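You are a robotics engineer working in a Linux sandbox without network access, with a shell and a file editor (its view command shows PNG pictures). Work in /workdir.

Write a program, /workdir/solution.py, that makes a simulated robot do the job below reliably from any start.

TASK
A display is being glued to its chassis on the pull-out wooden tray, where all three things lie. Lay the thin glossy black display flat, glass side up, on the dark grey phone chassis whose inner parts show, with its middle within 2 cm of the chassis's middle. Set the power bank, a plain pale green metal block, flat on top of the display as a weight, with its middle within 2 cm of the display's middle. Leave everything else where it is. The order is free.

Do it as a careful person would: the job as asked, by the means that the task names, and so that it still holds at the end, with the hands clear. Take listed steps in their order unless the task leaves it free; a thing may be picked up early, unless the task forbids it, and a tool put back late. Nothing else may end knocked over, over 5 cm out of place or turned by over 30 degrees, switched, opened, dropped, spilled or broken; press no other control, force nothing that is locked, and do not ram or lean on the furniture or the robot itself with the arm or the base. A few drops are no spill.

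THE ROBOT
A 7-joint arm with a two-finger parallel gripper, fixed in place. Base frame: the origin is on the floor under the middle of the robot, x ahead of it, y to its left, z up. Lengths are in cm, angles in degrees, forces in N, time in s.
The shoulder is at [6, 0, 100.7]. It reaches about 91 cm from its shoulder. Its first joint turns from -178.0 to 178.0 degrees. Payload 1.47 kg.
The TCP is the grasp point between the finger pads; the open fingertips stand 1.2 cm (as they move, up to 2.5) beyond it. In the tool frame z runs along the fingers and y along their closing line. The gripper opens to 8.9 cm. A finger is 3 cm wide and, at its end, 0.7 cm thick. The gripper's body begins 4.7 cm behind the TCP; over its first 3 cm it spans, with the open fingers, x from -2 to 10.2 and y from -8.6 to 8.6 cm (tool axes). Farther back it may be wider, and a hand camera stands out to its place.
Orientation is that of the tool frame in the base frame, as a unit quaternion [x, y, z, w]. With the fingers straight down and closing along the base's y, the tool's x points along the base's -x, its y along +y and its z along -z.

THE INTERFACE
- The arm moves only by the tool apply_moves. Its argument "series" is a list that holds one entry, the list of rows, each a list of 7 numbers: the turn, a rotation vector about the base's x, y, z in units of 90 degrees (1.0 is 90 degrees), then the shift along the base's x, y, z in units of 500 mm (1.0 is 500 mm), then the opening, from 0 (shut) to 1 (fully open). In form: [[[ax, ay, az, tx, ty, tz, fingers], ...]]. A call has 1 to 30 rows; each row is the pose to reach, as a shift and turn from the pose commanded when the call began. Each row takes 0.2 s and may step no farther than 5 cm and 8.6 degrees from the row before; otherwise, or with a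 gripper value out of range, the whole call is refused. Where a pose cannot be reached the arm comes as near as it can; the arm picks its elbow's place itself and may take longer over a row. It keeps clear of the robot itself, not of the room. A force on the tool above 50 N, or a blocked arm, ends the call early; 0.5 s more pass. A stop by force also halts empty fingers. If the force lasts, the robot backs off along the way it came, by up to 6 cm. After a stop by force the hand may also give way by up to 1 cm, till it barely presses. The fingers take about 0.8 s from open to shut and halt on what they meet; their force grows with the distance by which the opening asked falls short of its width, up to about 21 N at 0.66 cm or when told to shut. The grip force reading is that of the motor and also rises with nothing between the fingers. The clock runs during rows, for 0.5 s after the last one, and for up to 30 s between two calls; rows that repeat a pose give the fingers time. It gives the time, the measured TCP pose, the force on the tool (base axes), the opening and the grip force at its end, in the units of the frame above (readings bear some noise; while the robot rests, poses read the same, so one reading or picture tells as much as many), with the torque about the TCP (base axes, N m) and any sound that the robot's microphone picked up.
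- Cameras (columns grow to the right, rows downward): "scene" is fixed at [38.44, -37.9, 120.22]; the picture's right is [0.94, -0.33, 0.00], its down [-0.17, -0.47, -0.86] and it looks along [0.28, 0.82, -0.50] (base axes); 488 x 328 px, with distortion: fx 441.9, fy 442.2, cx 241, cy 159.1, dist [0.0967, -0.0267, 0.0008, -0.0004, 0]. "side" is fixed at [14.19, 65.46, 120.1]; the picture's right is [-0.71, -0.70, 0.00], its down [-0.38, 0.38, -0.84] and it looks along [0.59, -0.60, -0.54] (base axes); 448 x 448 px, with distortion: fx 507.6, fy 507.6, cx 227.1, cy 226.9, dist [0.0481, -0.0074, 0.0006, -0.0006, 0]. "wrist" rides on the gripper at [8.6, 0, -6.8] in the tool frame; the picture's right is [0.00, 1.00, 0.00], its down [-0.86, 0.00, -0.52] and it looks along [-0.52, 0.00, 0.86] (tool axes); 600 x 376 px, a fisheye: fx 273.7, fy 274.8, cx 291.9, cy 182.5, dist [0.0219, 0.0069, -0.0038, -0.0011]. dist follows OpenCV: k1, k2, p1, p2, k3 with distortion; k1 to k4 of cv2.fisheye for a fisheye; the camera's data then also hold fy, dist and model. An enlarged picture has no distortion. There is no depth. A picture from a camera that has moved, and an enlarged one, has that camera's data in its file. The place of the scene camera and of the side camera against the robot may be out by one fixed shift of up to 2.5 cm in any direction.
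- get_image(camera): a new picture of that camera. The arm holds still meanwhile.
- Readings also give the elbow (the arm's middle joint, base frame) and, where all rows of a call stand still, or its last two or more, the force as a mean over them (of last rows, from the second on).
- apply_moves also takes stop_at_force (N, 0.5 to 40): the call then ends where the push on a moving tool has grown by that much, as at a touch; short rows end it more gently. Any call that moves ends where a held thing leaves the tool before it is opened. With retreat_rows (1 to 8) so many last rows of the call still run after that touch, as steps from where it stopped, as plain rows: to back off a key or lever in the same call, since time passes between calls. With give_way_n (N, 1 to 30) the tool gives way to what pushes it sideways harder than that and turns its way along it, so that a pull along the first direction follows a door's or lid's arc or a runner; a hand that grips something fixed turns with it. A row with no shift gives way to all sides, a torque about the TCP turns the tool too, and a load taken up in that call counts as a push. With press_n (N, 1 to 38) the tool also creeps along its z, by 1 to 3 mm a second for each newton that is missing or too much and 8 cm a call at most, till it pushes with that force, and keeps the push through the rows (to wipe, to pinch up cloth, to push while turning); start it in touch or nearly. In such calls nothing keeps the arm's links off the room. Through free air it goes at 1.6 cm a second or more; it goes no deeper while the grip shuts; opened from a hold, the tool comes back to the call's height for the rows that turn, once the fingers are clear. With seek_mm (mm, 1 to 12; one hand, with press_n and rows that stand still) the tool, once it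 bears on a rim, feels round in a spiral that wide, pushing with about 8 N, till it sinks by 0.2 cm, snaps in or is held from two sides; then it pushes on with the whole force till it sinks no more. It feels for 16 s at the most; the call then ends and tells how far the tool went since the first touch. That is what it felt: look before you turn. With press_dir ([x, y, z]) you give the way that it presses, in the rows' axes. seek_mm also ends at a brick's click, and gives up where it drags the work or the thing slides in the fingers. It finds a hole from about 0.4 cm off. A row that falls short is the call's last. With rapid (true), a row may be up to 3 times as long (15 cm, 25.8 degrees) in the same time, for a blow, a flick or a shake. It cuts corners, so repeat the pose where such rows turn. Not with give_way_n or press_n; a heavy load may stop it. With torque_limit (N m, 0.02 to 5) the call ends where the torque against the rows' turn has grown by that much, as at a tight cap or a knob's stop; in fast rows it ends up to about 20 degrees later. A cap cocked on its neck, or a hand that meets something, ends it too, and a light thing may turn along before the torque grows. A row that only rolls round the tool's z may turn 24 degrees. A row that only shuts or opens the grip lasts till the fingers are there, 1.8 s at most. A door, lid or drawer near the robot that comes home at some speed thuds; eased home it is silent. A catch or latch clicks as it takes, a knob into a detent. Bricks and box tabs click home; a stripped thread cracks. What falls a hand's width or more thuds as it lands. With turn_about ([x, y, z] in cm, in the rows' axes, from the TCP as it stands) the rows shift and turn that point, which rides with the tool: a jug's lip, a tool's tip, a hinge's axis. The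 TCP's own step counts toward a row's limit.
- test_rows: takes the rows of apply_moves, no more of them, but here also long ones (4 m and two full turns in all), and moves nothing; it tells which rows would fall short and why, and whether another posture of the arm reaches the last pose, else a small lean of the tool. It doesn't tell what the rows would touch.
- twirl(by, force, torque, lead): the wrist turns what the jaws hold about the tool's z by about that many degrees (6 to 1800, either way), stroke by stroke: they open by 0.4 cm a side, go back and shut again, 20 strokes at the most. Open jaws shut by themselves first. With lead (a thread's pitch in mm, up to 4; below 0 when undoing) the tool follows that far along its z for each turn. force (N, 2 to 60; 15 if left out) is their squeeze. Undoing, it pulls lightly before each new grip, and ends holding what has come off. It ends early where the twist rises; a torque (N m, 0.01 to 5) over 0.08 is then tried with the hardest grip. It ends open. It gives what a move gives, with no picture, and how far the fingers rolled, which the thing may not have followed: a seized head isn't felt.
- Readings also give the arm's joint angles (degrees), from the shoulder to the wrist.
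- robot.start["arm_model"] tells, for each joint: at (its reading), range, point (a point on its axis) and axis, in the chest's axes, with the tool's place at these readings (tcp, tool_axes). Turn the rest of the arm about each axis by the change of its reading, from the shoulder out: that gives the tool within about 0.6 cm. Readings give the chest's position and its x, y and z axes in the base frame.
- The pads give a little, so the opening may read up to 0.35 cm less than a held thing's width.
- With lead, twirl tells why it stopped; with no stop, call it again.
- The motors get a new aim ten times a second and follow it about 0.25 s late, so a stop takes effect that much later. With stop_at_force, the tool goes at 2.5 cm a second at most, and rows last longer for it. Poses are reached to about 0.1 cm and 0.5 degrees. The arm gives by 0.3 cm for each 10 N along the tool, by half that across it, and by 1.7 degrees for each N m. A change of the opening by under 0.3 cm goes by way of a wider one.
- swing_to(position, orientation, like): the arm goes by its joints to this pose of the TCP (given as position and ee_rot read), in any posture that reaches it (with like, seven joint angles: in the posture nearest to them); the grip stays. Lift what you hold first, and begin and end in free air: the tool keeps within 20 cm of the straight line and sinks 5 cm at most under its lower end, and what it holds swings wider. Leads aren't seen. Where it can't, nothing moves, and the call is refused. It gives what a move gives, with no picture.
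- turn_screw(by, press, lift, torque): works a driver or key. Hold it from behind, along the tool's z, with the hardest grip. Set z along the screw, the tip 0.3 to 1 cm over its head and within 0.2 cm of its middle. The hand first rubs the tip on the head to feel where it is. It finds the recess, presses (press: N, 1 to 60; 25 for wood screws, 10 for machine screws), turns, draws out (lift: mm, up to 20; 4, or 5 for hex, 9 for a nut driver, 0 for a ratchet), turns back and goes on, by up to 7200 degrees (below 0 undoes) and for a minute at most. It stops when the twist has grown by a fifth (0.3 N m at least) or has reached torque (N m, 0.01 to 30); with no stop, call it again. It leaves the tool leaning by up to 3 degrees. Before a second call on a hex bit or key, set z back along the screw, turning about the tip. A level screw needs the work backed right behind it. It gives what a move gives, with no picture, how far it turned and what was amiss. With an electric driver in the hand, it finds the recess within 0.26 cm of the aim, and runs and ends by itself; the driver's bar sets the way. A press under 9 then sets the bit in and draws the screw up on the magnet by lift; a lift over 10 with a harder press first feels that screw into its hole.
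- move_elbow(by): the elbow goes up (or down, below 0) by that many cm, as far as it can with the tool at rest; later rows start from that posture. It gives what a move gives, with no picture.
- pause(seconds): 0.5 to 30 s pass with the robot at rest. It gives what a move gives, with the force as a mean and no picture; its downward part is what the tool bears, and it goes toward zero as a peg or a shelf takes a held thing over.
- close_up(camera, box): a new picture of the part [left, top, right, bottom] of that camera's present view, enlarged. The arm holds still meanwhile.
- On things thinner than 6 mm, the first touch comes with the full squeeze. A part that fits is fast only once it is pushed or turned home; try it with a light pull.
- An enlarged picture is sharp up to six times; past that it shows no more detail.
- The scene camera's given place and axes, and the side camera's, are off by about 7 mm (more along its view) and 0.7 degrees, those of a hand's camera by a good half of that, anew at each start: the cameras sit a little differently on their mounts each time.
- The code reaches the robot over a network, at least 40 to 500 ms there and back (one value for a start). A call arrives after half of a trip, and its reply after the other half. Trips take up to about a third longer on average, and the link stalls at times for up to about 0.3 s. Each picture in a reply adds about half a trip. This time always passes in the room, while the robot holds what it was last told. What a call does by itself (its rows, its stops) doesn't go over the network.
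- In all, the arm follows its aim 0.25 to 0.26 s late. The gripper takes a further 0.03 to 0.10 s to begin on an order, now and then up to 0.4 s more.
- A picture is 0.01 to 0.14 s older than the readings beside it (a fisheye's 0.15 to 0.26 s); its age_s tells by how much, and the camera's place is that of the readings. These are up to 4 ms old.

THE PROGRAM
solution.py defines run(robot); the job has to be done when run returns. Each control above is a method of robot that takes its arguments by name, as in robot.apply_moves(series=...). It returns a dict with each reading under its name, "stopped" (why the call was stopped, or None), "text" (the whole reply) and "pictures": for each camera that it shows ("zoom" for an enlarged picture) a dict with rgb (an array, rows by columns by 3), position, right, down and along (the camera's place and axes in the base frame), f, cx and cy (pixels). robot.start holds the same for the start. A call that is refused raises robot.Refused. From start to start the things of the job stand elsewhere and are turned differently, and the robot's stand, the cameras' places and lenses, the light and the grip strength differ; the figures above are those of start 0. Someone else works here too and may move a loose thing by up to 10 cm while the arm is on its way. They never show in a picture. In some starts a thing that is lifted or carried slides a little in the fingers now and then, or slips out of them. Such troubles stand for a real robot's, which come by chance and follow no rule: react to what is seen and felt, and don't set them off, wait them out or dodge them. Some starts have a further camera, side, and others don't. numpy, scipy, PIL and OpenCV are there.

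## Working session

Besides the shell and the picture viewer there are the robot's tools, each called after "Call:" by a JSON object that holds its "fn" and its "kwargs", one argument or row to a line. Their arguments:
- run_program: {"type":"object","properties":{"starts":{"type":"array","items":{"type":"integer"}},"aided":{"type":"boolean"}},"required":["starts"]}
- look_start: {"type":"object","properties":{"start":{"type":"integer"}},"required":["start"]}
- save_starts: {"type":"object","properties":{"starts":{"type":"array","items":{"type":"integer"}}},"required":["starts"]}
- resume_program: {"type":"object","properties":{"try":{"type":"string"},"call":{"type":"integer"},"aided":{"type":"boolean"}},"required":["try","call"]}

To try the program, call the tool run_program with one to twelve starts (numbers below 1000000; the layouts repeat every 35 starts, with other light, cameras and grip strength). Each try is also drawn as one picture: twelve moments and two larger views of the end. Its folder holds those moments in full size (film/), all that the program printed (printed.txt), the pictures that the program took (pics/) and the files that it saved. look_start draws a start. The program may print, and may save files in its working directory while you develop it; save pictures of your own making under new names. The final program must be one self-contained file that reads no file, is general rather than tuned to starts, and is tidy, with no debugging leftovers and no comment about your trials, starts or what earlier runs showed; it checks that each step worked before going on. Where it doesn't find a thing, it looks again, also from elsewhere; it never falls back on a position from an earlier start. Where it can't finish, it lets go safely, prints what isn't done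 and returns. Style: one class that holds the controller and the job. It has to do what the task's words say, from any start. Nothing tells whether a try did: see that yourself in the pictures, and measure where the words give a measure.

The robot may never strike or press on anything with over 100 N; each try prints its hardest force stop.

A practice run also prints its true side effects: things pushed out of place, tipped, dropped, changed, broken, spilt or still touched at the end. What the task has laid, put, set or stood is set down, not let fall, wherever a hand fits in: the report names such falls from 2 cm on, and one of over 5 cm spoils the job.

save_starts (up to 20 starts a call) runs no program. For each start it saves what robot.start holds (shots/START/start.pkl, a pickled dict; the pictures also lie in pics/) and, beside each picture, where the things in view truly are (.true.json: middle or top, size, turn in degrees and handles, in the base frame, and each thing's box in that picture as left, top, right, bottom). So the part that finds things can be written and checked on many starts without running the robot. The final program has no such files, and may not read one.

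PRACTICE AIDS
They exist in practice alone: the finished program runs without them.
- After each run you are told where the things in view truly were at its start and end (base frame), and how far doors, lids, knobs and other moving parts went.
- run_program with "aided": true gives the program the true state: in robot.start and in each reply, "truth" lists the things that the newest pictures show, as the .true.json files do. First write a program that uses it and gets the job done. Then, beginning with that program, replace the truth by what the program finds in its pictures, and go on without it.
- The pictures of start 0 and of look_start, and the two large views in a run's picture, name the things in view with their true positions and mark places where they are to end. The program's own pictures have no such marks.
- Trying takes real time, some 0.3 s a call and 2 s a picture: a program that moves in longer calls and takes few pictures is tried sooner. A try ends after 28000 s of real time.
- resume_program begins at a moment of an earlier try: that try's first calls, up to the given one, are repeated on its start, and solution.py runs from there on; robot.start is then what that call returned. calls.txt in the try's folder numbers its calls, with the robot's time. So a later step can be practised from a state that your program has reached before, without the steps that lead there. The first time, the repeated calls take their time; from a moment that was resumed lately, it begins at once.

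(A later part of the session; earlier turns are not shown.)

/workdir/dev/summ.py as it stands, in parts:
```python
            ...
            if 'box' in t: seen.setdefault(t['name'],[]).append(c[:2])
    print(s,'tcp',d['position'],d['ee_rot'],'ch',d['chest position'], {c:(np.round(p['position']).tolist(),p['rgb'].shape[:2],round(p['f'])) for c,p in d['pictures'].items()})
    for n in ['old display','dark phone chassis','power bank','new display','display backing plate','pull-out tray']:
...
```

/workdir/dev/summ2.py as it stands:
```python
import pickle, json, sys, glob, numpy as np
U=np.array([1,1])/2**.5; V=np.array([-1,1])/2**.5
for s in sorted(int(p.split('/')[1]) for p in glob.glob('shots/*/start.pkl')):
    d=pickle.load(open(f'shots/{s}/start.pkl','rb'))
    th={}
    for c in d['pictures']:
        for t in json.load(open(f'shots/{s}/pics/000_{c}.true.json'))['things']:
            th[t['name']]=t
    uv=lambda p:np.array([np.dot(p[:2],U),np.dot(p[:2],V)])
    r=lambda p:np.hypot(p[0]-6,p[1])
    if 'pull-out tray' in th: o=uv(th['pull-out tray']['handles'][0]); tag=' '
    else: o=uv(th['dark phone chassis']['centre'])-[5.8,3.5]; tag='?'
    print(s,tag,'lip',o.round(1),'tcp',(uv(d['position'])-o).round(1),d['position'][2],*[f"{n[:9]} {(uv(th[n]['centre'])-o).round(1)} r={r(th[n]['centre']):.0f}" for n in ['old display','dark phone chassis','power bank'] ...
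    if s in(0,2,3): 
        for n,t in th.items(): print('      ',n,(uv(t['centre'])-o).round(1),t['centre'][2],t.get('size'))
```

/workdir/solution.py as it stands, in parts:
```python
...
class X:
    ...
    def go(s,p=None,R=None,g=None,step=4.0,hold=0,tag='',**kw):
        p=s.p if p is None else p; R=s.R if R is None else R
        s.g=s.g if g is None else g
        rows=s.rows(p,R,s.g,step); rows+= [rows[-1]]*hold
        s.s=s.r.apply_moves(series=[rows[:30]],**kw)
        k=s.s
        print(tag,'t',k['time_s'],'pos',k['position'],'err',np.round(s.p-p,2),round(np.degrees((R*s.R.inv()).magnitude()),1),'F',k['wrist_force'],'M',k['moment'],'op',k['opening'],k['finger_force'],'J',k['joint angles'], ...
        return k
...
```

View /workdir/dev/m.png

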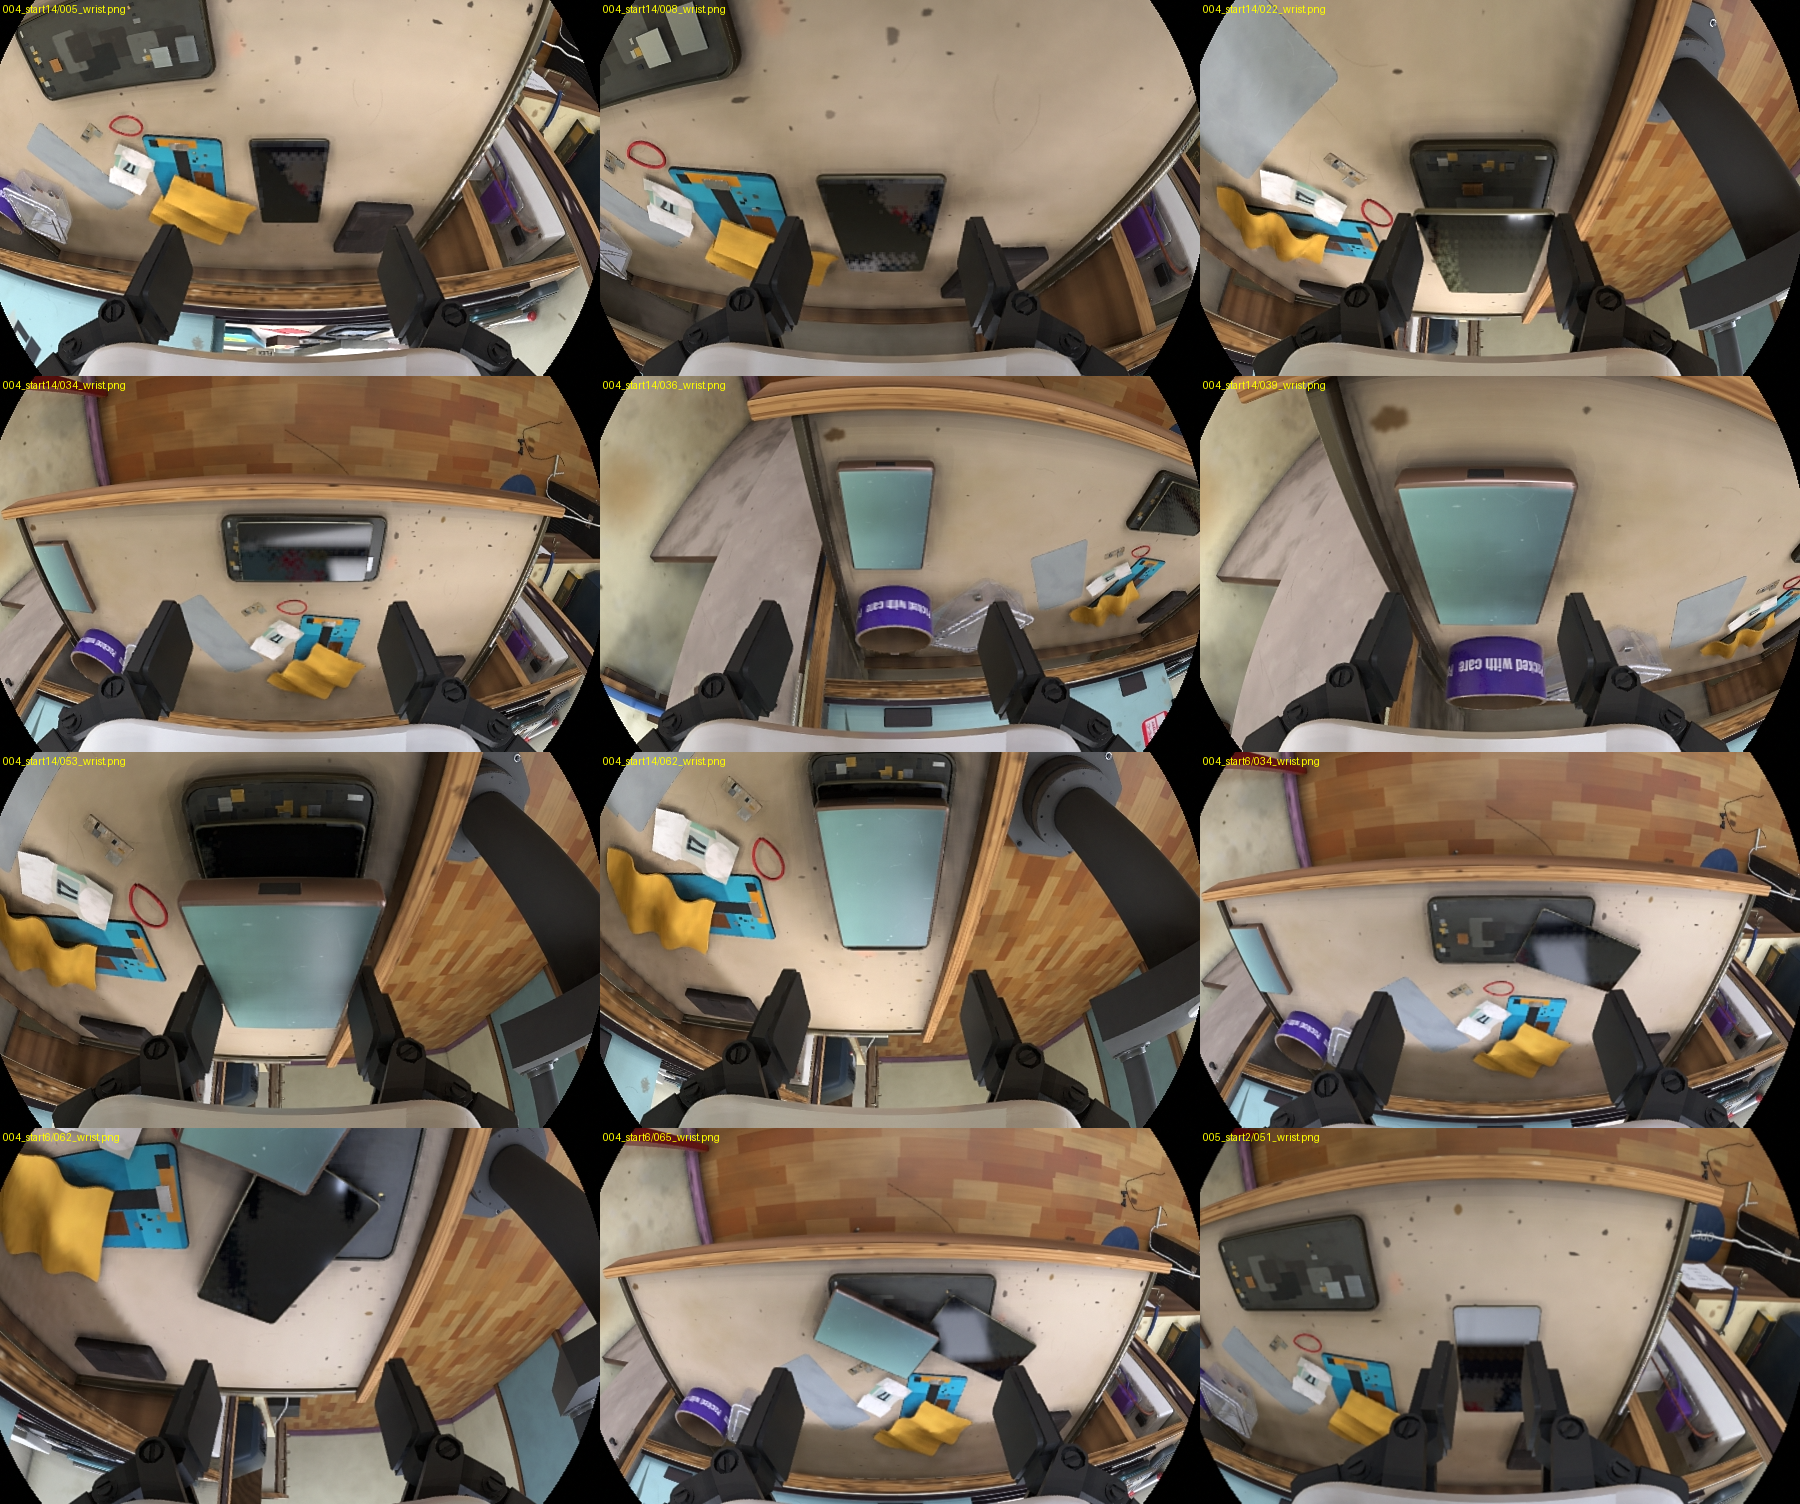

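```bash
mkdir -p /workdir/dev && cd /workdir/dev && cat > stacker.py <<'E'
"""Lay the display on the phone chassis and weigh it down with the power bank.

Lengths are in cm, angles in degrees, forces in N. The job is worked out in the tray's frame:
x runs inward from the inner face of the front lip, y to the left, z up from the tray's floor.
"""
from collections import namedtuple
from itertools import product

import cv2
import numpy as np
from numpy.linalg import norm
from scipy.optimize import linprog
from scipy.spatial.transform import Rotation

# A thing's pose is that of the middle of its underside, with x along its length.
Pose = namedtuple('Pose', 'position rotation')
Kind = namedtuple('Kind', 'name length width height grip_level top_grip_level')
# Where the fingertips' lowest corner meets a thing (in the thing's axes), and the hand's lean.
Grip = namedtuple('Grip', 'offset shift level pitch')
Plan = namedtuple('Plan', 'thing grip route')
View = namedtuple('View', 'picture colours position axes hand_parts')

CHASSIS = Kind('chassis', 14.8, 6.8, 0.7, None, None)
DISPLAY = Kind('display', 12.0, 6.2, 0.3, 0.0, 0.15)
BANK = Kind('power bank', 10.4, 6.2, 1.1, 0.35, 0.82)

# The workplace.
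TRAY_HEIGHTS = (67.0, 64.0, 70.0, 61.0, 73.0)
LIP_WIDTH, LIP_HEIGHT = 1.2, 1.4
HAND_DEPTH = 19.5       # the counter's face, less a margin
TURNING_DEPTH = 9.0     # a thing is swung round in front of the clutter
CARRY_HEIGHT = 1.9

# The robot.
UP = np.array([0.0, 0.0, 1.0])
FINGERS_DOWN = Rotation.from_quat([0, 1, 0, 0])
UPPER_ARM, FOREARM, FOREARM_SKEW, WRIST_OFFSET, HAND_LENGTH = 29.77, 35.12, 12.75, 7.6, 24.7
FULL_OPENING, CLEAR_OPENING, HOLD_OPENING, PRESS_OPENING = 8.89, 7.1, 5.3, 3.0
FINGER_WIDTH, FINGER_THICKNESS = 3.0, 0.7
TIP_REACH = ((0.0, 3.0, 5.88, 6.4, 6.86, 7.57, 8.89), (2.46, 2.46, 2.14, 2.03, 1.89, 1.70, 1.23))
HAND_CORNERS = np.array([corner for box in (
    ((-1.5, 1.5), (-4.6, 4.6), (-3.0, 2.2)),
    ((-1.5, 1.5), (-8.6, 8.6), (-8.0, -3.0)),
    ((-2.5, 2.5), (-5.5, 5.5), (-15.0, -4.7)),
    ((-5.5, -3.0), (-2.0, 2.0), (-12.0, -8.3)),
    ((8.0, 10.8), (-1.2, 1.2), (-9.0, -6.0)),
    ((-5.0, 5.0), (-5.0, 5.0), (-25.0, -15.0))) for corner in product(*box)])
TOUCH_FORCE, PRESS_FORCE = 3.0, 6.0

# The job.
SEATED_DISTANCE, SEATED_ANGLE, ALLOWED_DISTANCE = 1.3, 12.0, 1.8
ROUNDS = 16


class Stacker:
    """Finds the three things with the wrist camera and stacks them, checking every step."""

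    def __init__(self, robot):
        self.robot = robot
        self.readings = robot.start
        self.opening = FULL_OPENING
        self.tray = Pose(UP * TRAY_HEIGHTS[0], Rotation.identity())
        self.tray_colour = None
        self.mount_error = np.zeros(3)
        self.view = None
        self.things = {}
        self.failed_grips = []
        self.target_doubted = False

    # ----- The job -----

    def do_job(self):
        undone = 'the display is not on the chassis and the power bank is not on the display'
        ready = False
        for done_rounds in range(ROUNDS + 1):
            try:
                if not ready:
                    self.find_tray()
                    ready = True
                self.survey()
                kind, support = self.next_step(strict=done_rounds < ROUNDS - 4)
                if kind is None:
                    print('Done: the display lies on the chassis, with the power bank on top.')
                    return
                undone = f'the {kind.name} is not in place'
                if done_rounds < ROUNDS:
                    self.transfer(kind, support)
            except (RuntimeError, self.robot.Refused) as trouble:
                print(f'Trouble: {trouble}.')
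                self.let_go()
        print(f'Not done: {undone}.')

    def next_step(self, strict):
        """What to move next and onto what (None: onto the bare tray); no thing if all is done."""
        distance = SEATED_DISTANCE if strict else ALLOWED_DISTANCE
        if not self.seated(DISPLAY, CHASSIS, distance):
            if self.overlap(BANK, DISPLAY, 1.0) or self.overlap(BANK, CHASSIS, 0.0):
                return BANK, None
            return DISPLAY, CHASSIS
        if not self.seated(BANK, DISPLAY, distance):
            return BANK, DISPLAY
        return None, None

    def seated(self, kind, support, distance):
        upper, lower = self.things[kind], self.things[support]
        skew = (self.heading(upper.rotation) - self.heading(lower.rotation) + 90) % 180 - 90
        return (norm((upper.position - lower.position)[:2]) < distance and abs(skew) < SEATED_ANGLE
                and abs(upper.position[2] - lower.position[2] - support.height) < 0.1)

    def transfer(self, kind, support):
        """Take a thing and set it on its support, or first draw it to where it can be taken."""
        targets = self.targets_on(support) if support else self.parking_places(kind)
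        plan = self.plan_grip(kind, self.things[kind], targets)
        if plan:
            plan = self.close_in(kind, plan, targets)
        if not plan:
            self.drag(kind)
            return
        held = self.grasp(kind, plan)
        self.carry(kind, plan.route, held)
        self.set_down(kind, support, plan, held)

    def close_in(self, kind, plan, targets):
        """Bring the open fingers just over the thing, following it by sight."""
        for _ in range(4):
            self.move(self.backed(self.grip_pose(plan.thing, plan.grip, CLEAR_OPENING), 9.0), CLEAR_OPENING)
            seen = self.sight(kind)
            moved = norm(seen.position - plan.thing.position) > 1.5
            plan = self.plan_grip(kind, seen, targets)
            if not plan:
                return None
            if moved:
                continue
            hover = self.backed(self.grip_pose(plan.thing, plan.grip, CLEAR_OPENING), 2.6)
            if self.move(hover, step=1.0, stop_at_force=2 * TOUCH_FORCE):
                raise RuntimeError(f'the hand met something on its way to the {kind.name}')
            seen = self.alike(self.sight(kind), plan.thing)
            if norm(seen.position - plan.thing.position) < 0.8:
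                return plan._replace(thing=seen)
            plan = self.plan_grip(kind, seen, targets)
            self.move(self.backed(self.tcp, 6.0))
            if not plan:
                return None
        raise RuntimeError(f'the {kind.name} does not stay in one place')

    def grasp(self, kind, plan):
        """Feel the way down beside the thing and grip it; gives the hand's pose on the thing."""
        thing, grip = plan.thing, plan.grip
        self.move(self.grip_pose(thing, grip._replace(level=grip.level + 1.5), CLEAR_OPENING), step=0.5)
        self.move(self.grip_pose(thing, grip._replace(level=grip.level - 0.25), CLEAR_OPENING),
                  step=0.2, stop_at_force=TOUCH_FORCE)
        felt = thing.rotation.inv().apply(self.tcp.position - self.grip_pose(
            thing, grip._replace(level=0.0), CLEAR_OPENING).position)[2]
        self.failed_grips.append(self.tcp.position)
        if felt > kind.top_grip_level:
            raise RuntimeError(f'a finger found no room beside the {kind.name}')
        grip = grip._replace(level=max(grip.level, felt))
        self.move(self.grip_pose(thing, grip, kind.width), step=0.5)
        self.set_opening(HOLD_OPENING)
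        if not self.holds(kind):
            raise RuntimeError(f'the fingers did not close on the {kind.name}')
        turn = thing.rotation.inv()
        held = Pose(turn.apply(self.tcp.position - thing.position) * [1, 0, 1], turn * self.tcp.rotation)
        return held

    def carry(self, kind, route, held):
        turn = self.tcp.rotation * held.rotation.inv()
        start = Pose(self.tcp.position - turn.apply(held.position), turn)
        lifted = Pose(start.position * [1, 1, 0] + UP * route[0].position[2], route[0].rotation)
        for leg in ([start, lifted], [lifted, *route[1:]]):
            poses = [pose for a, b in zip(leg, leg[1:]) for pose in self.path(a, b, 1.5, 5.0)]
            stopped = self.follow([self.compose(pose, held) for pose in poses])
            if not self.holds(kind):
                self.things[kind] = Pose(self.tcp.position - (self.tcp.rotation * held.rotation.inv()).apply(
                    held.position), self.tcp.rotation * held.rotation.inv())
                raise RuntimeError(f'the {kind.name} slipped out of the fingers')
            if stopped:
                raise RuntimeError(f'the {kind.name} met something on its way')
            self.failed_grips.clear()

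    def set_down(self, kind, support, plan, held):
        target = plan.route[-1]
        level = self.things[support].position[2] + support.height if support else 0.0
        target = Pose(target.position * [1, 1, 0] + UP * level, target.rotation)
        self.look()
        rest = self.compose(target, held)
        self.move(Pose(rest.position + UP * 0.7, rest.rotation), step=0.5)
        touched = self.move(Pose(rest.position - UP * 0.35, rest.rotation), step=0.15, stop_at_force=TOUCH_FORCE)
        self.things[kind] = target
        if not self.holds(kind):
            raise RuntimeError(f'the {kind.name} slipped out of the fingers')
        if not touched:
            raise RuntimeError(f'the {kind.name} found nothing to rest on')
        self.set_opening(CLEAR_OPENING)
        self.move(Pose(self.tcp.position + UP * 8.0, self.tcp.rotation), step=2.0)

    def drag(self, kind):
        """Draw a thing that the fingers cannot get round toward free space, by its top."""
        self.failed_grips.clear()
        thing = self.things[kind]
        plan = self.plan_press(kind, thing)
        shift = self.way_out(kind, thing)
        rest = self.grip_pose(plan.thing, plan.grip, PRESS_OPENING)
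        self.move(self.backed(rest, 6.0), PRESS_OPENING)
        self.move(self.backed(rest, 1.5), step=1.0, stop_at_force=2 * TOUCH_FORCE)
        if not self.move(self.backed(rest, -0.4), step=0.2, stop_at_force=TOUCH_FORCE):
            raise RuntimeError(f'the fingers missed the top of the {kind.name}')
        goal = Pose(self.tcp.position + shift, self.tcp.rotation)
        poses = [self.tcp] * 4 + self.path(self.tcp, goal, 0.25)
        self.readings = self.robot.apply_moves(series=[self.rows(poses)], press_n=PRESS_FORCE, press_dir=[0, 0, -1])
        self.things[kind] = Pose(thing.position + shift, thing.rotation)
        self.move(self.backed(self.tcp, 8.0), step=2.0)

    def let_go(self):
        """Set down whatever is held, right where it is, and take the hand up."""
        try:
            if self.opening == HOLD_OPENING and self.readings['opening'] > HOLD_OPENING + 0.3:
                here = self.tcp
                self.move(Pose(here.position * [1, 1, 0] + UP, here.rotation), step=0.2, stop_at_force=TOUCH_FORCE)
                self.set_opening(max(CLEAR_OPENING, self.readings['opening'] + 0.7))
            self.move(self.backed(self.tcp, max(0.0, 11.0 - self.tcp.position[2])), step=2.0)
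        except (RuntimeError, self.robot.Refused) as trouble:
            print(f'Trouble: {trouble}.')

    def holds(self, kind):
        return kind.width - 0.5 < self.readings['opening'] < kind.width + 0.3

    # ----- Planning -----

    def targets_on(self, support):
        base = self.things[support]
        return self.both_ways(Pose(base.position + UP * support.height, self.yaw(self.heading(base.rotation))))

    def parking_places(self, kind):
        """The nearest places on the bare tray with room for a thing and for the fingers."""
        here = self.things[kind].position
        places = [Pose(np.array([x, here[1] + y, 0.0]), self.yaw(heading))
                  for x, heading in ((6.5, 90), (8.5, 0)) for y in np.arange(-24.0, 25.0)]
        places.sort(key=lambda place: 100 * self.clutter(self.footprint(kind, place, 1.8)).mean()
                    + 0.2 * norm(place.position - here))
        return places[:3]

    def plan_grip(self, kind, thing, targets):
        """The best grip with room for the fingers, from which a target can be reached."""
        if len(self.failed_grips) >= 2:
            return None
        half = kind.length / 2 - 0.8
        lever_cost = 0.25 if kind is DISPLAY else 0.8
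        options = []
        for way, offset, shift in product(self.both_ways(thing), np.linspace(-half, half, 15), (0.0, -0.2, 0.2)):
            for pitch in (0, 8, 12, 16, 20, 24, 28):
                grip = Grip(offset, shift, kind.grip_level + (0.05 if way.position[2] > 0.1 else 0.0), pitch)
                pose = self.grip_pose(way, grip, CLEAR_OPENING)
                if self.depth(pose) > HAND_DEPTH or not self.within_reach(pose):
                    continue
                tips = self.fingertips(pose)
                lack = max(0.0, (self.ground(tips, kind, 0.2) - tips[:, 2]).max())
                if grip.level + lack > kind.top_grip_level:
                    continue
                cost = (lever_cost * abs(offset) + 0.05 * pitch + 2 * abs(shift) + 3 * lack
                        + 0.004 * self.heading(way.rotation) + 2 * (abs(offset) > half - 0.1)
                        + 4 * (self.clutter(tips * [1, 1, 0]) & (self.ground(tips, kind, 0.5) == 0)).mean()
                        + 5 * sum(norm(pose.position - spot) < 2.5 for spot in self.failed_grips))
                options.append((cost, way, grip._replace(level=grip.level + lack)))
        for _, way, grip in sorted(options, key=lambda option: option[0]):
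            for target in targets:
                route = self.plan_route(kind, way, grip, target)
                if route:
                    return Plan(way, grip, route)
        return None

    def plan_route(self, kind, thing, grip, target):
        """The poses through which a held thing goes from over its place to over its target."""
        held = self.grip_pose(Pose(np.zeros(3), Rotation.identity()), grip._replace(shift=0.0), kind.width)
        tips = self.fingertips(self.compose(target, held))
        to_lip = min(tips[:, 0].min() - 0.25, self.footprint(kind, target, 0.2)[:, 0].min())
        height = UP * max(CARRY_HEIGHT, thing.position[2] + 0.9)
        end = Pose(target.position * [1, 1, 0] + [np.clip(-to_lip, 0.0, 1.0), 0, 0] + height, target.rotation)
        if self.depth(self.compose(end, held)) > HAND_DEPTH:
            return None
        start = Pose(thing.position * [1, 1, 0] + height, self.yaw(self.heading(thing.rotation)))
        drawn = np.minimum(start.position, [TURNING_DEPTH, np.inf, np.inf])
        way_left = norm(drawn - end.position)
        for turn_at in (14.0, 7.0, 0.0):
            spot = end.position + (drawn - end.position) * min(1.0, turn_at / max(way_left, 1e-6))
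            route = [start, Pose(drawn, start.rotation), Pose(spot, start.rotation), Pose(spot, end.rotation), end]
            if all(self.within_reach(self.compose(pose, held))
                   for a, b in zip(route, route[1:]) for pose in self.path(a, b, 10.0, 25.0)):
                return route
        return None

    def plan_press(self, kind, thing):
        for offset, pitch, way in product(np.arange(0.0, kind.length / 2 - 0.4, 0.5), (0, 8, 12, 16, 20, 24, 28, 32),
                                          self.both_ways(thing)):
            grip = Grip(-offset, 0.0, kind.height, pitch)
            pose = self.grip_pose(way, grip, PRESS_OPENING)
            if self.depth(pose) < HAND_DEPTH and self.within_reach(pose):
                return Plan(way, grip, None)
        raise RuntimeError(f'the {kind.name} is out of reach')

    def way_out(self, kind, thing):
        """The short shift after which a thing has the most bare tray round it."""
        def cost(shift):
            points = self.footprint(kind, Pose(thing.position + shift, thing.rotation), 1.5) * [1, 1, 0]
            others = self.clutter(points) & ~self.covers(kind, thing, points, 0.2)
            return others.mean() + 0.03 * max(0.0, thing.position[0] + shift[0] - 12.0)
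        return min((self.yaw(angle).apply([2.5, 0, 0]) for angle in range(0, 360, 30)), key=cost)

    def grip_pose(self, thing, grip, opening):
        lean = Rotation.from_euler('y', -grip.pitch, degrees=True) * FINGERS_DOWN
        corner = lean.apply([FINGER_WIDTH / 2 if grip.pitch else 0.0, 0.0, np.interp(opening, *TIP_REACH)])
        return self.compose(thing, Pose(np.array([grip.offset, grip.shift, grip.level]) - corner, lean))

    @staticmethod
    def fingertips(pose):
        """Points on the ends of both fingers, over the stretch that they cover as they close."""
        outer = CLEAR_OPENING / 2 + FINGER_THICKNESS
        points = product(np.linspace(-0.5, 0.5, 5) * FINGER_WIDTH, np.outer([-1, 1], outer - [0, 0.4, 0.8]).ravel(),
                         [np.interp(CLEAR_OPENING, *TIP_REACH)])
        return pose.position + pose.rotation.apply(list(points))

    @staticmethod
    def depth(pose):
        """How far in toward the counter the hand comes."""
        return pose.position[0] + pose.rotation.apply(HAND_CORNERS)[:, 0].max()

    def within_reach(self, pose):
        """Whether the arm gets there without stretching out, flipping its wrist or rolling it to its stop."""
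        shoulder = np.add(self.readings['chest position'], self.robot.start['arm_model']['point'][1])
        along = pose.rotation.apply(UP)
        flange = pose.position - HAND_LENGTH * along - self.in_tray(shoulder)
        outward = flange * [1, 1, 0] / norm(flange[:2])
        aside = outward - along * (outward @ along)
        wrist = flange - WRIST_OFFSET * aside / norm(aside)
        span = norm(wrist)
        if not 20.0 < span < UPPER_ARM + FOREARM - 2.4:
            return False
        forearm_drop = np.arccos((FOREARM ** 2 + span ** 2 - UPPER_ARM ** 2) / (2 * FOREARM * span))
        bend = 90 - FOREARM_SKEW + np.degrees(np.arcsin(wrist[2] / span) - forearm_drop - np.arcsin(outward @ along))
        azimuth = np.degrees(np.arctan2(outward[1], outward[0]))
        return bend > 6.0 and azimuth - 25.0 < self.heading(pose.rotation) < 215.0

    # ----- Geometry -----

    @staticmethod
    def yaw(angle):
        return Rotation.from_euler('z', angle, degrees=True)

    @staticmethod
    def heading(rotation):
        """The way that a thing's length or the hand's front points, from -90 to 270."""
        across = rotation.apply([0, 1, 0])
        return np.degrees(np.arctan2(across[1], across[0])) % 360 - 90

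    @staticmethod
    def compose(outer, inner):
        return Pose(outer.position + outer.rotation.apply(inner.position), outer.rotation * inner.rotation)

    @staticmethod
    def backed(pose, distance):
        return Pose(pose.position - distance * pose.rotation.apply(UP), pose.rotation)

    def both_ways(self, pose):
        ways = [pose, Pose(pose.position, pose.rotation * self.yaw(180))]
        return sorted(ways, key=lambda way: self.heading(way.rotation))

    def alike(self, pose, model):
        """A thing's pose, told end for end like the model."""
        return min(self.both_ways(pose), key=lambda way: (way.rotation * model.rotation.inv()).magnitude())

    def in_tray(self, point):
        return self.tray.rotation.inv().apply(np.subtract(point, self.tray.position))

    @staticmethod
    def footprint(kind, pose, margin):
        grid = np.mgrid[-1:1:25j, -1:1:15j, 0:1].reshape(3, -1).T
        return pose.position + pose.rotation.apply(grid * [kind.length / 2 + margin, kind.width / 2 + margin, 0])

    @staticmethod
    def covers(kind, pose, points, margin):
        local = (points - pose.position) @ pose.rotation.as_matrix()
        return (np.abs(local[..., :2]) < [kind.length / 2 + margin, kind.width / 2 + margin]).all(axis=-1)

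    def overlap(self, kind, other, margin):
        return self.covers(other, self.things[other], self.footprint(kind, self.things[kind], 0.0), margin).any()

    def ground(self, points, kind, margin, others=(CHASSIS, DISPLAY, BANK)):
        """The height of the lip and of the other things under these points."""
        heights = LIP_HEIGHT * (np.abs(points[:, 0] + LIP_WIDTH / 2) < LIP_WIDTH / 2 + margin)
        for other in others:
            if other is not kind and other in self.things:
                pose = self.things[other]
                normal = pose.rotation.apply(UP)
                top = pose.position[2] + (other.height - (points - pose.position)[:, :2] @ normal[:2]) / normal[2]
                heights = np.maximum(heights, top * self.covers(other, pose, points, margin))
        return heights

    def at_rest(self, kind, pose):
        """How a thing at this place lies on what is under it: as low as its supports allow."""
        flat = Pose(pose.position * [1, 1, 0], self.yaw(self.heading(pose.rotation)))
        if kind is CHASSIS:
            return flat
        points = self.footprint(kind, flat, 0.0)
        heights = self.ground(points, kind, -0.3, (CHASSIS,) if kind is DISPLAY else (CHASSIS, DISPLAY))
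        if not heights.any():
            return flat
        plane = np.column_stack([(points - flat.position)[:, :2], np.ones(len(points))])
        slope_x, slope_y, height = linprog([0, 0, 1], -plane, -heights, bounds=(None, None)).x
        return Pose(flat.position + UP * height, Rotation.from_rotvec([slope_y, -slope_x, 0]) * flat.rotation)

    # ----- Moving -----

    @property
    def tcp(self):
        return Pose(self.in_tray(self.readings['position']),
                    self.tray.rotation.inv() * Rotation.from_quat(self.readings['ee_rot']))

    def path(self, start, end, step, turn=7.0):
        """Poses along a straight line; the heading turns the way that the wrist's range allows."""
        first, last = self.heading(start.rotation), self.heading(end.rotation)
        lean = self.yaw(-first) * start.rotation
        tilt = (self.yaw(-last) * end.rotation * lean.inv()).as_rotvec(degrees=True)
        shift = end.position - start.position
        count = int(np.ceil(max(norm(shift) / step, np.hypot(last - first, norm(tilt)) / turn, 1.0)))
        return [Pose(start.position + part * shift,
                     self.yaw(first + part * (last - first)) * Rotation.from_rotvec(part * tilt, degrees=True) * lean)
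                for part in np.arange(1, count + 1) / count]

    def rows(self, poses):
        here, to_base = self.tcp, self.tray.rotation
        return [[*(to_base.apply((pose.rotation * here.rotation.inv()).as_rotvec(degrees=True)) / 90).tolist(),
                 *(to_base.apply(pose.position - here.position) / 50).tolist(), min(1.0, self.opening / FULL_OPENING)]
                for pose in poses]

    def follow(self, poses, **stops):
        """Go through these poses, keeping off the counter; tells whether the robot stopped early."""
        poses = [Pose(pose.position - [max(0.0, self.depth(pose) - HAND_DEPTH - 0.3), 0, 0], pose.rotation)
                 for pose in poses + poses[-1:]]
        for first in range(0, len(poses), 30):
            part = poses[first:first + 30]
            self.readings = self.robot.apply_moves(series=[self.rows(part)], **stops)
            if self.readings['stopped']:
                return True
            askew = np.degrees((self.tcp.rotation * part[-1].rotation.inv()).magnitude())
            if norm(self.tcp.position - part[-1].position) > 0.8 or askew > 3.0:
                raise RuntimeError('the arm fell short of its aim')
        return False

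    def move(self, pose, opening=None, step=3.0, **stops):
        """Go straight to a pose; with a stop by force, tells whether the hand touched something."""
        self.opening = self.opening if opening is None else opening
        stopped = self.follow(self.path(self.tcp, pose, step), **stops)
        if stopped and not stops:
            raise RuntimeError(f'the arm was stopped ({self.readings["stopped"]})')
        return stopped

    def set_opening(self, opening):
        self.opening = opening
        self.readings = self.robot.apply_moves(series=[self.rows([self.tcp] * 3)])

    def unwind(self, pose):
        """Swing to a pose in the posture in which the wrist has room to turn to the left."""
        goal = self.compose(self.tray, pose)
        azimuth = np.degrees(np.arctan2(goal.position[1], goal.position[0]))
        self.readings = self.robot.swing_to(position=goal.position.tolist(), orientation=goal.rotation.as_quat().tolist(),
                                            like=[float(azimuth), 10, 0, 120, 0, 50, 160])

    def go_to_viewpoint(self, x, y, z):
        pose = Pose(np.array([x, y, z]), FINGERS_DOWN)
        joints = self.readings['joint angles']
        if joints[6] < 0 or joints[5] < 0 or max(abs(joints[2]), abs(joints[4])) > 60:
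            here = self.tcp
            self.move(Pose(np.array([min(here.position[0], 2.0), here.position[1], max(here.position[2], 20.0)]),
                           here.rotation))
            self.unwind(Pose(np.array([min(x, 0.0), y, max(z, 22.0)]), FINGERS_DOWN))
        self.move(pose, FULL_OPENING)

    # ----- Finding the tray and the things -----

    def find_tray(self):
        """Set up the tray's frame by sight, then feel for its exact level and check the camera's mount."""
        self.sight_tray()
        self.go_to_viewpoint(2.5, 0.0, 25.0)
        self.sight_tray()
        spots = [np.array([x, y, 0.0]) for x in (5.0, 8.0) for y in np.arange(-20.0, 21.0)]
        patch = np.mgrid[-4:4:17j, -3:3:13j, 0:1].reshape(3, -1).T
        spot = min(spots, key=lambda spot: 200 * self.clutter(spot + patch).mean() + abs(spot[1]))
        self.move(Pose(spot + UP * 7.0, FINGERS_DOWN), 0.0)
        self.look()
        if self.clutter(spot + patch / 2).mean() > 0.2:
            raise RuntimeError('the spot for feeling the tray is not bare')
        self.check_mount()
        if not self.move(Pose(spot - UP * 1.5, FINGERS_DOWN), step=0.3, stop_at_force=TOUCH_FORCE):
            raise RuntimeError('the tray was not felt')
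        level = self.tcp.position[2] - np.interp(0.0, *TIP_REACH)
        self.tray = Pose(self.tray.position + UP * level, self.tray.rotation)
        self.move(self.backed(self.tcp, 6.0))
        self.go_to_viewpoint(2.5, 0.0, 25.0)
        self.sight_tray()

    def sight_tray(self):
        raise NotImplementedError

    def check_mount(self):
        pass

    def survey(self):
        raise NotImplementedError

    def sight(self, kind):
        raise NotImplementedError

    # ----- Seeing -----

    def look(self):
        self.adopt(self.robot.get_image(camera='wrist')['pictures']['wrist'])

    def adopt(self, picture):
        """Make a picture of the wrist camera, taken from where the hand is, the present view."""
        hand, gap = self.tcp, self.readings['opening'] / 2
        reach = np.interp(2 * gap, *TIP_REACH)
        parts = [(hand, (-3.0, -6.0, -15.0), (2.4, 6.0, -4.2))]
        for pose in (hand, Pose(hand.position, hand.rotation * self.yaw(180))):
            parts += [(pose, (-1.8, gap - 0.2, -3.0), (1.8, gap + 1.2, reach + 0.3)),
                      (pose, (-1.5, gap, -6.0), (1.5, gap + 4.0, reach - 2.8))]
        colours = np.log(cv2.GaussianBlur(np.float32(picture['rgb']), (0, 0), 0.6) + 8)
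        self.view = View(picture, colours, self.in_tray(picture['position']) + hand.rotation.apply(self.mount_error),
                         self.tray.rotation.inv().apply([picture[axis] for axis in ('right', 'down', 'along')]), parts)

    def sample(self, points):
        """The logarithm of the colour in which each point is seen; not a number outside the picture."""
        picture = self.view.picture
        x, y, z = np.moveaxis((points - self.view.position) @ self.view.axes.T, -1, 0)
        radius = np.hypot(x, y) + 1e-9
        angle = np.arctan2(radius, z)
        scale = angle * np.polyval([*picture['dist'][::-1], 1.0], angle ** 2) / radius
        columns = np.where(angle < np.radians(60), picture['cx'] + picture['f'] * x * scale, -9)
        rows = picture['cy'] + picture['fy'] * y * scale
        maps = [np.float32(pixels).reshape(-1, points.shape[-2]) for pixels in (columns, rows)]
        return cv2.remap(self.view.colours, *maps, cv2.INTER_LINEAR, borderValue=[np.nan] * 3).reshape(points.shape)

    def hidden(self, points, blocks=()):
        """Which points lie behind the hand, or behind one of these blocks (pose, low corner, high corner)."""
        hidden = np.zeros(points.shape[:-1], bool)
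        for pose, low, high in [*self.view.hand_parts, *blocks]:
            axes = pose.rotation.as_matrix()
            eye, rays = (self.view.position - pose.position) @ axes, (points - self.view.position) @ axes + 1e-9
            near, far = (low - eye) / rays, (high - eye) / rays
            enter, leave = np.minimum(near, far).max(axis=-1), np.maximum(near, far).min(axis=-1)
            hidden |= (enter < leave) & (leave > 0)
        return hidden

    def tones(self, points):
        """How much brighter, bluer and greener than the tray each point looks."""
        red, green, blue = np.moveaxis(self.sample(points) - self.tray_colour, -1, 0)
        return (red + green + blue) / 3, blue - red, green - red

    def clutter(self, points):
        """Which of these points are seen to be other than bare tray."""
        bright, blue, green = self.tones(points)
        return ((bright < -1.0) | (np.abs(blue) > 0.18) | (np.abs(green) > 0.12)) & ~self.hidden(points)


def run(robot):
    Stacker(robot).do_job()
E
cat > wrap_truth.py <<'E'

import pickle, time
NAMES={CHASSIS:'dark phone chassis',DISPLAY:'old display',BANK:'power bank'}
class Spy:
    def __init__(s,r): s.r=r; s.start=r.start; s.Refused=r.Refused; s.th={}; s.fresh={}; s.note(r.start)
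    def note(s,k):
        s.last=k
        if k.get('truth') is not None:
            s.fresh={t['name']:t for t in k['truth']}; s.th.update(s.fresh)
        return k
    def __getattr__(s,n):
        f=getattr(s.r,n)
        return lambda **kw: s.note(f(**kw))
class Dev(Stacker):
    log=[]
    def true(s,kind):
        t=s.robot.th[NAMES[kind]]
        p=Pose(s.in_tray(t['centre']), s.tray.rotation.inv()*s.yaw(t['yaw']+90))
        return s.at_rest(kind,p)
    def look(s):
        Stacker.look(s)
        import inspect
        s.log.append(dict(tag=inspect.stack()[1].function,picture=s.view.picture,truth={n:s.robot.th.get(n) for n in [*NAMES.values(),'pull-out tray']},fresh=list(s.robot.fresh),
             readings={k:v for k,v in s.readings.items() if k not in('truth','pictures','text')},tray=(s.tray.position,s.tray.rotation.as_quat()),cmd=s.opening,
             things={k.name:(v.position,v.rotation.as_quat()) for k,v in s.things.items()},mount=s.mount_error,tray_colour=s.tray_colour))
    def say(s,*a):
        print(f"{s.readings['time_s']:.0f}s",*a)
    def follow(s,poses,**kw):
        try: return Stacker.follow(s,poses,**kw)
        except RuntimeError:
            s.say('   short',s.readings['joint angles'],s.readings['text'][:300]); raise
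    def grasp(s,kind,plan):
        s.say('grasp',kind.name,plan.thing.position.round(2),round(s.heading(plan.thing.rotation)),np.round(plan.grip,2),'J',s.readings['joint angles'])
        try: h=Stacker.grasp(s,kind,plan)
        finally:
            tcp=s.tcp; s.say('   lvl',round((plan.thing.rotation.inv().apply(s.failed_grips[-1]-s.grip_pose(plan.thing,plan.grip._replace(level=0),CLEAR_OPENING).position))[2],2),'op',s.readings['opening'],'F',s.readings['wrist_force'])
        return h
    def set_down(s,kind,support,plan,held):
        s.say('set down J',s.readings['joint angles'],'F',s.readings['wrist_force'])
        return Stacker.set_down(s,kind,support,plan,held)
    def drag(s,kind):
        s.say('drag',kind.name); return Stacker.drag(s,kind)
    def report(s):
        th=s.robot.th
        try:
            c,d,b=[np.array(th[NAMES[k]]['centre']) for k in (CHASSIS,DISPLAY,BANK)]
            s.say('RESULT d-c',(d-c).round(1),'b-d',(b-d).round(1),'tilt',[th[NAMES[k]]['tilt'] for k in (DISPLAY,BANK)],'level',s.tray.position[2].round(2),'cpu',round(time.process_time()))
        except KeyError: pass
        pickle.dump(s.log,open('log.pkl','wb'))
class Truth(Dev):
    def sight_tray(s):
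        s.look()
        h=np.array(s.robot.th['pull-out tray']['handles'][0]); c=np.array(s.robot.th[NAMES[CHASSIS]]['centre'])
        U=np.array([1,1,0])/2**.5; V=np.array([-1,1,0])/2**.5
        s.tray=Pose(U*(h@U+.66)+V*(c@V)+UP*s.tray.position[2],s.yaw(45))
        s.adopt(s.view.picture)
        s.things={CHASSIS:s.true(CHASSIS)}
        pts=np.mgrid[1:12:12j,-20:20:41j,0:1].reshape(3,-1).T
        s.tray_colour=np.nanmedian(s.sample(pts),0)
    def survey(s):
        s.go_to_viewpoint(2.5,0,25); s.look()
        for k in (CHASSIS,DISPLAY,BANK): s.things[k]=s.true(k)
    def sight(s,kind):
        s.look(); s.things[kind]=s.true(kind); return s.things[kind]
def run(robot):
    d=Truth(Spy(robot))
    try: d.do_job()
    finally: d.report()
E
cat stacker.py wrap_truth.py > ../solution.py; cd ..; python -c "import solution"; python dev/summ2.py | grep -v '^   ' | cut -c1-200
```

```text
0   lip [ 54.2 -24.5] tcp [-10.6   6.1] 88.57 old displ [20.2 15.3] r=70 dark phon [5.7 6.9] r=57 power ban [  8.1 -27.9] r=75 [ 22.3 -11.1]
1 ? lip [ 49.2 -14.5] tcp [-9.2 20.7] 93.62 old displ [11.8 15.3] r=57 dark phon [5.8 3.5] r=51 power ban [  6.  -20.3] r=59 [ 22.2 -11.1]
2   lip [ 54.2 -19.5] tcp [-7.2  6.2] 89.93 old displ [15.1 19.4] r=65 dark phon [5.8 3.5] r=57 power ban [  9.3 -18.1] r=68 [ 22.2 -11. ]
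3   lip [ 54.2 -19.5] tcp [-9. -9.] 92.13 old displ [11.5 21.8] r=62 dark phon [5.8 3.5] r=57 power ban [  8.9 -19.4] r=68 [ 22.2 -11. ]
4   lip [ 59.1 -24.5] tcp [-14.3  -4.6] 89.91 old displ [14.6 25.4] r=70 dark phon [5.9 3.5] r=63 power ban [  8.8 -23.5] r=77 [ 22.3 -11.1]
5 ? lip [ 54.2 -19.5] tcp [-18.7   2.8] 90.94 old displ [12.4 19.3] r=63 dark phon [5.8 3.5] r=57 power ban [  9.8 -19.6] r=69 [ 22.2 -11.1]
6   lip [ 54.2 -19.5] tcp [-8.2 21.4] 89.19 old displ [14.1 26.9] r=65 dark phon [5.8 3.5] r=57 power ban [  9.6 -27.9] r=74 [ 22.2 -11. ]
7   lip [ 54.2 -19.5] tcp [-11.7   8.1] 89.07 old displ [ 9.1 19.3] r=59 dark phon [4.4 6.5] r=55 power ban [  7.6 -18.2] r=67 [ 22.2 -11. ]
8   lip [ 54.2 -19.5] tcp [-8.3 14.8] 87.45 old displ [11.2 16.1] r=61 dark phon [5.8 3.5] r=57 power ban [  9.8 -26. ] r=73 [ 22.2 -11. ]
9   lip [ 54.2 -19.5] tcp [-9.6  7.5] 87.96 old displ [17.9 16.3] r=68 dark phon [5.8 3.5] r=57 power ban [  8.6 -26.4] r=72 [ 22.2 -11. ]
10 ? lip [ 49.2 -19.5] tcp [-14.6 -21.2] 91.67 old displ [14.4 15.9] r=59 dark phon [5.8 3.5] r=52 power ban [  7.9 -17.3] r=62 [ 22.2 -11.1]
11 ? lip [ 49.2 -24.4] tcp [-16.8 -14.6] 96.71 old displ [ 7.  15.5] r=52 dark phon [5.8 3.5] r=53 power ban [  8.6 -25.8] r=71 [ 22.2 -11.1]
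12 ? lip [ 59.2 -24.5] tcp [-24.5   8.4] 92.1 old displ [13.3 20.5] r=68 dark phon [5.8 3.5] r=63 power ban [  9.3 -21.4] r=77 
13   lip [ 49.1 -19.4] tcp [ 3.2 10.2] 96.11 old displ [14.6 18.7] r=60 dark phon [5.9 3.5] r=52 power ban [  9.  -21.6] r=65 [ 22.3 -11.1]
14   lip [ 49.1 -19.4] tcp [-2.5  7.3] 90.98 old displ [20.9 15.4] r=66 dark phon [5.9 3.5] r=52 power ban [  9.7 -26.7] r=69 [ 22.3 -11.1]
15 ? lip [ 59.3 -19.5] tcp [-22.3  31.9] 86.88 old displ [15.9 16. ] r=71 dark phon [5.8 3.5] r=62 power ban [ 10.3 -22.5] r=75 
16 ? lip [ 54.2 -14.5] tcp [-18.   28.1] 91.35 old displ [17.2 15.5] r=67 dark phon [5.8 3.5] r=56 power ban [  5.9 -19. ] r=63 
17 ? lip [ 49.2 -19.5] tcp [-10.6  35.8] 87.78 old displ [ 9.6 19.3] r=55 dark phon [5.8 3.5] r=52 power ban [  7.6 -19.3] r=63 
18 ? lip [ 54.2 -19.5] tcp [-25.9 -25.9] 91.29 old displ [14.1 17.2] r=64 dark phon [5.8 3.5] r=57 power ban [ 10.3 -19.3] r=69 
19   lip [ 54.2 -19.5] tcp [-7.5 22.5] 91.5 old displ [19.2 14.7] r=69 dark phon [5.8 3.5] r=57 power ban [ 10.4 -23.4] r=72 
```

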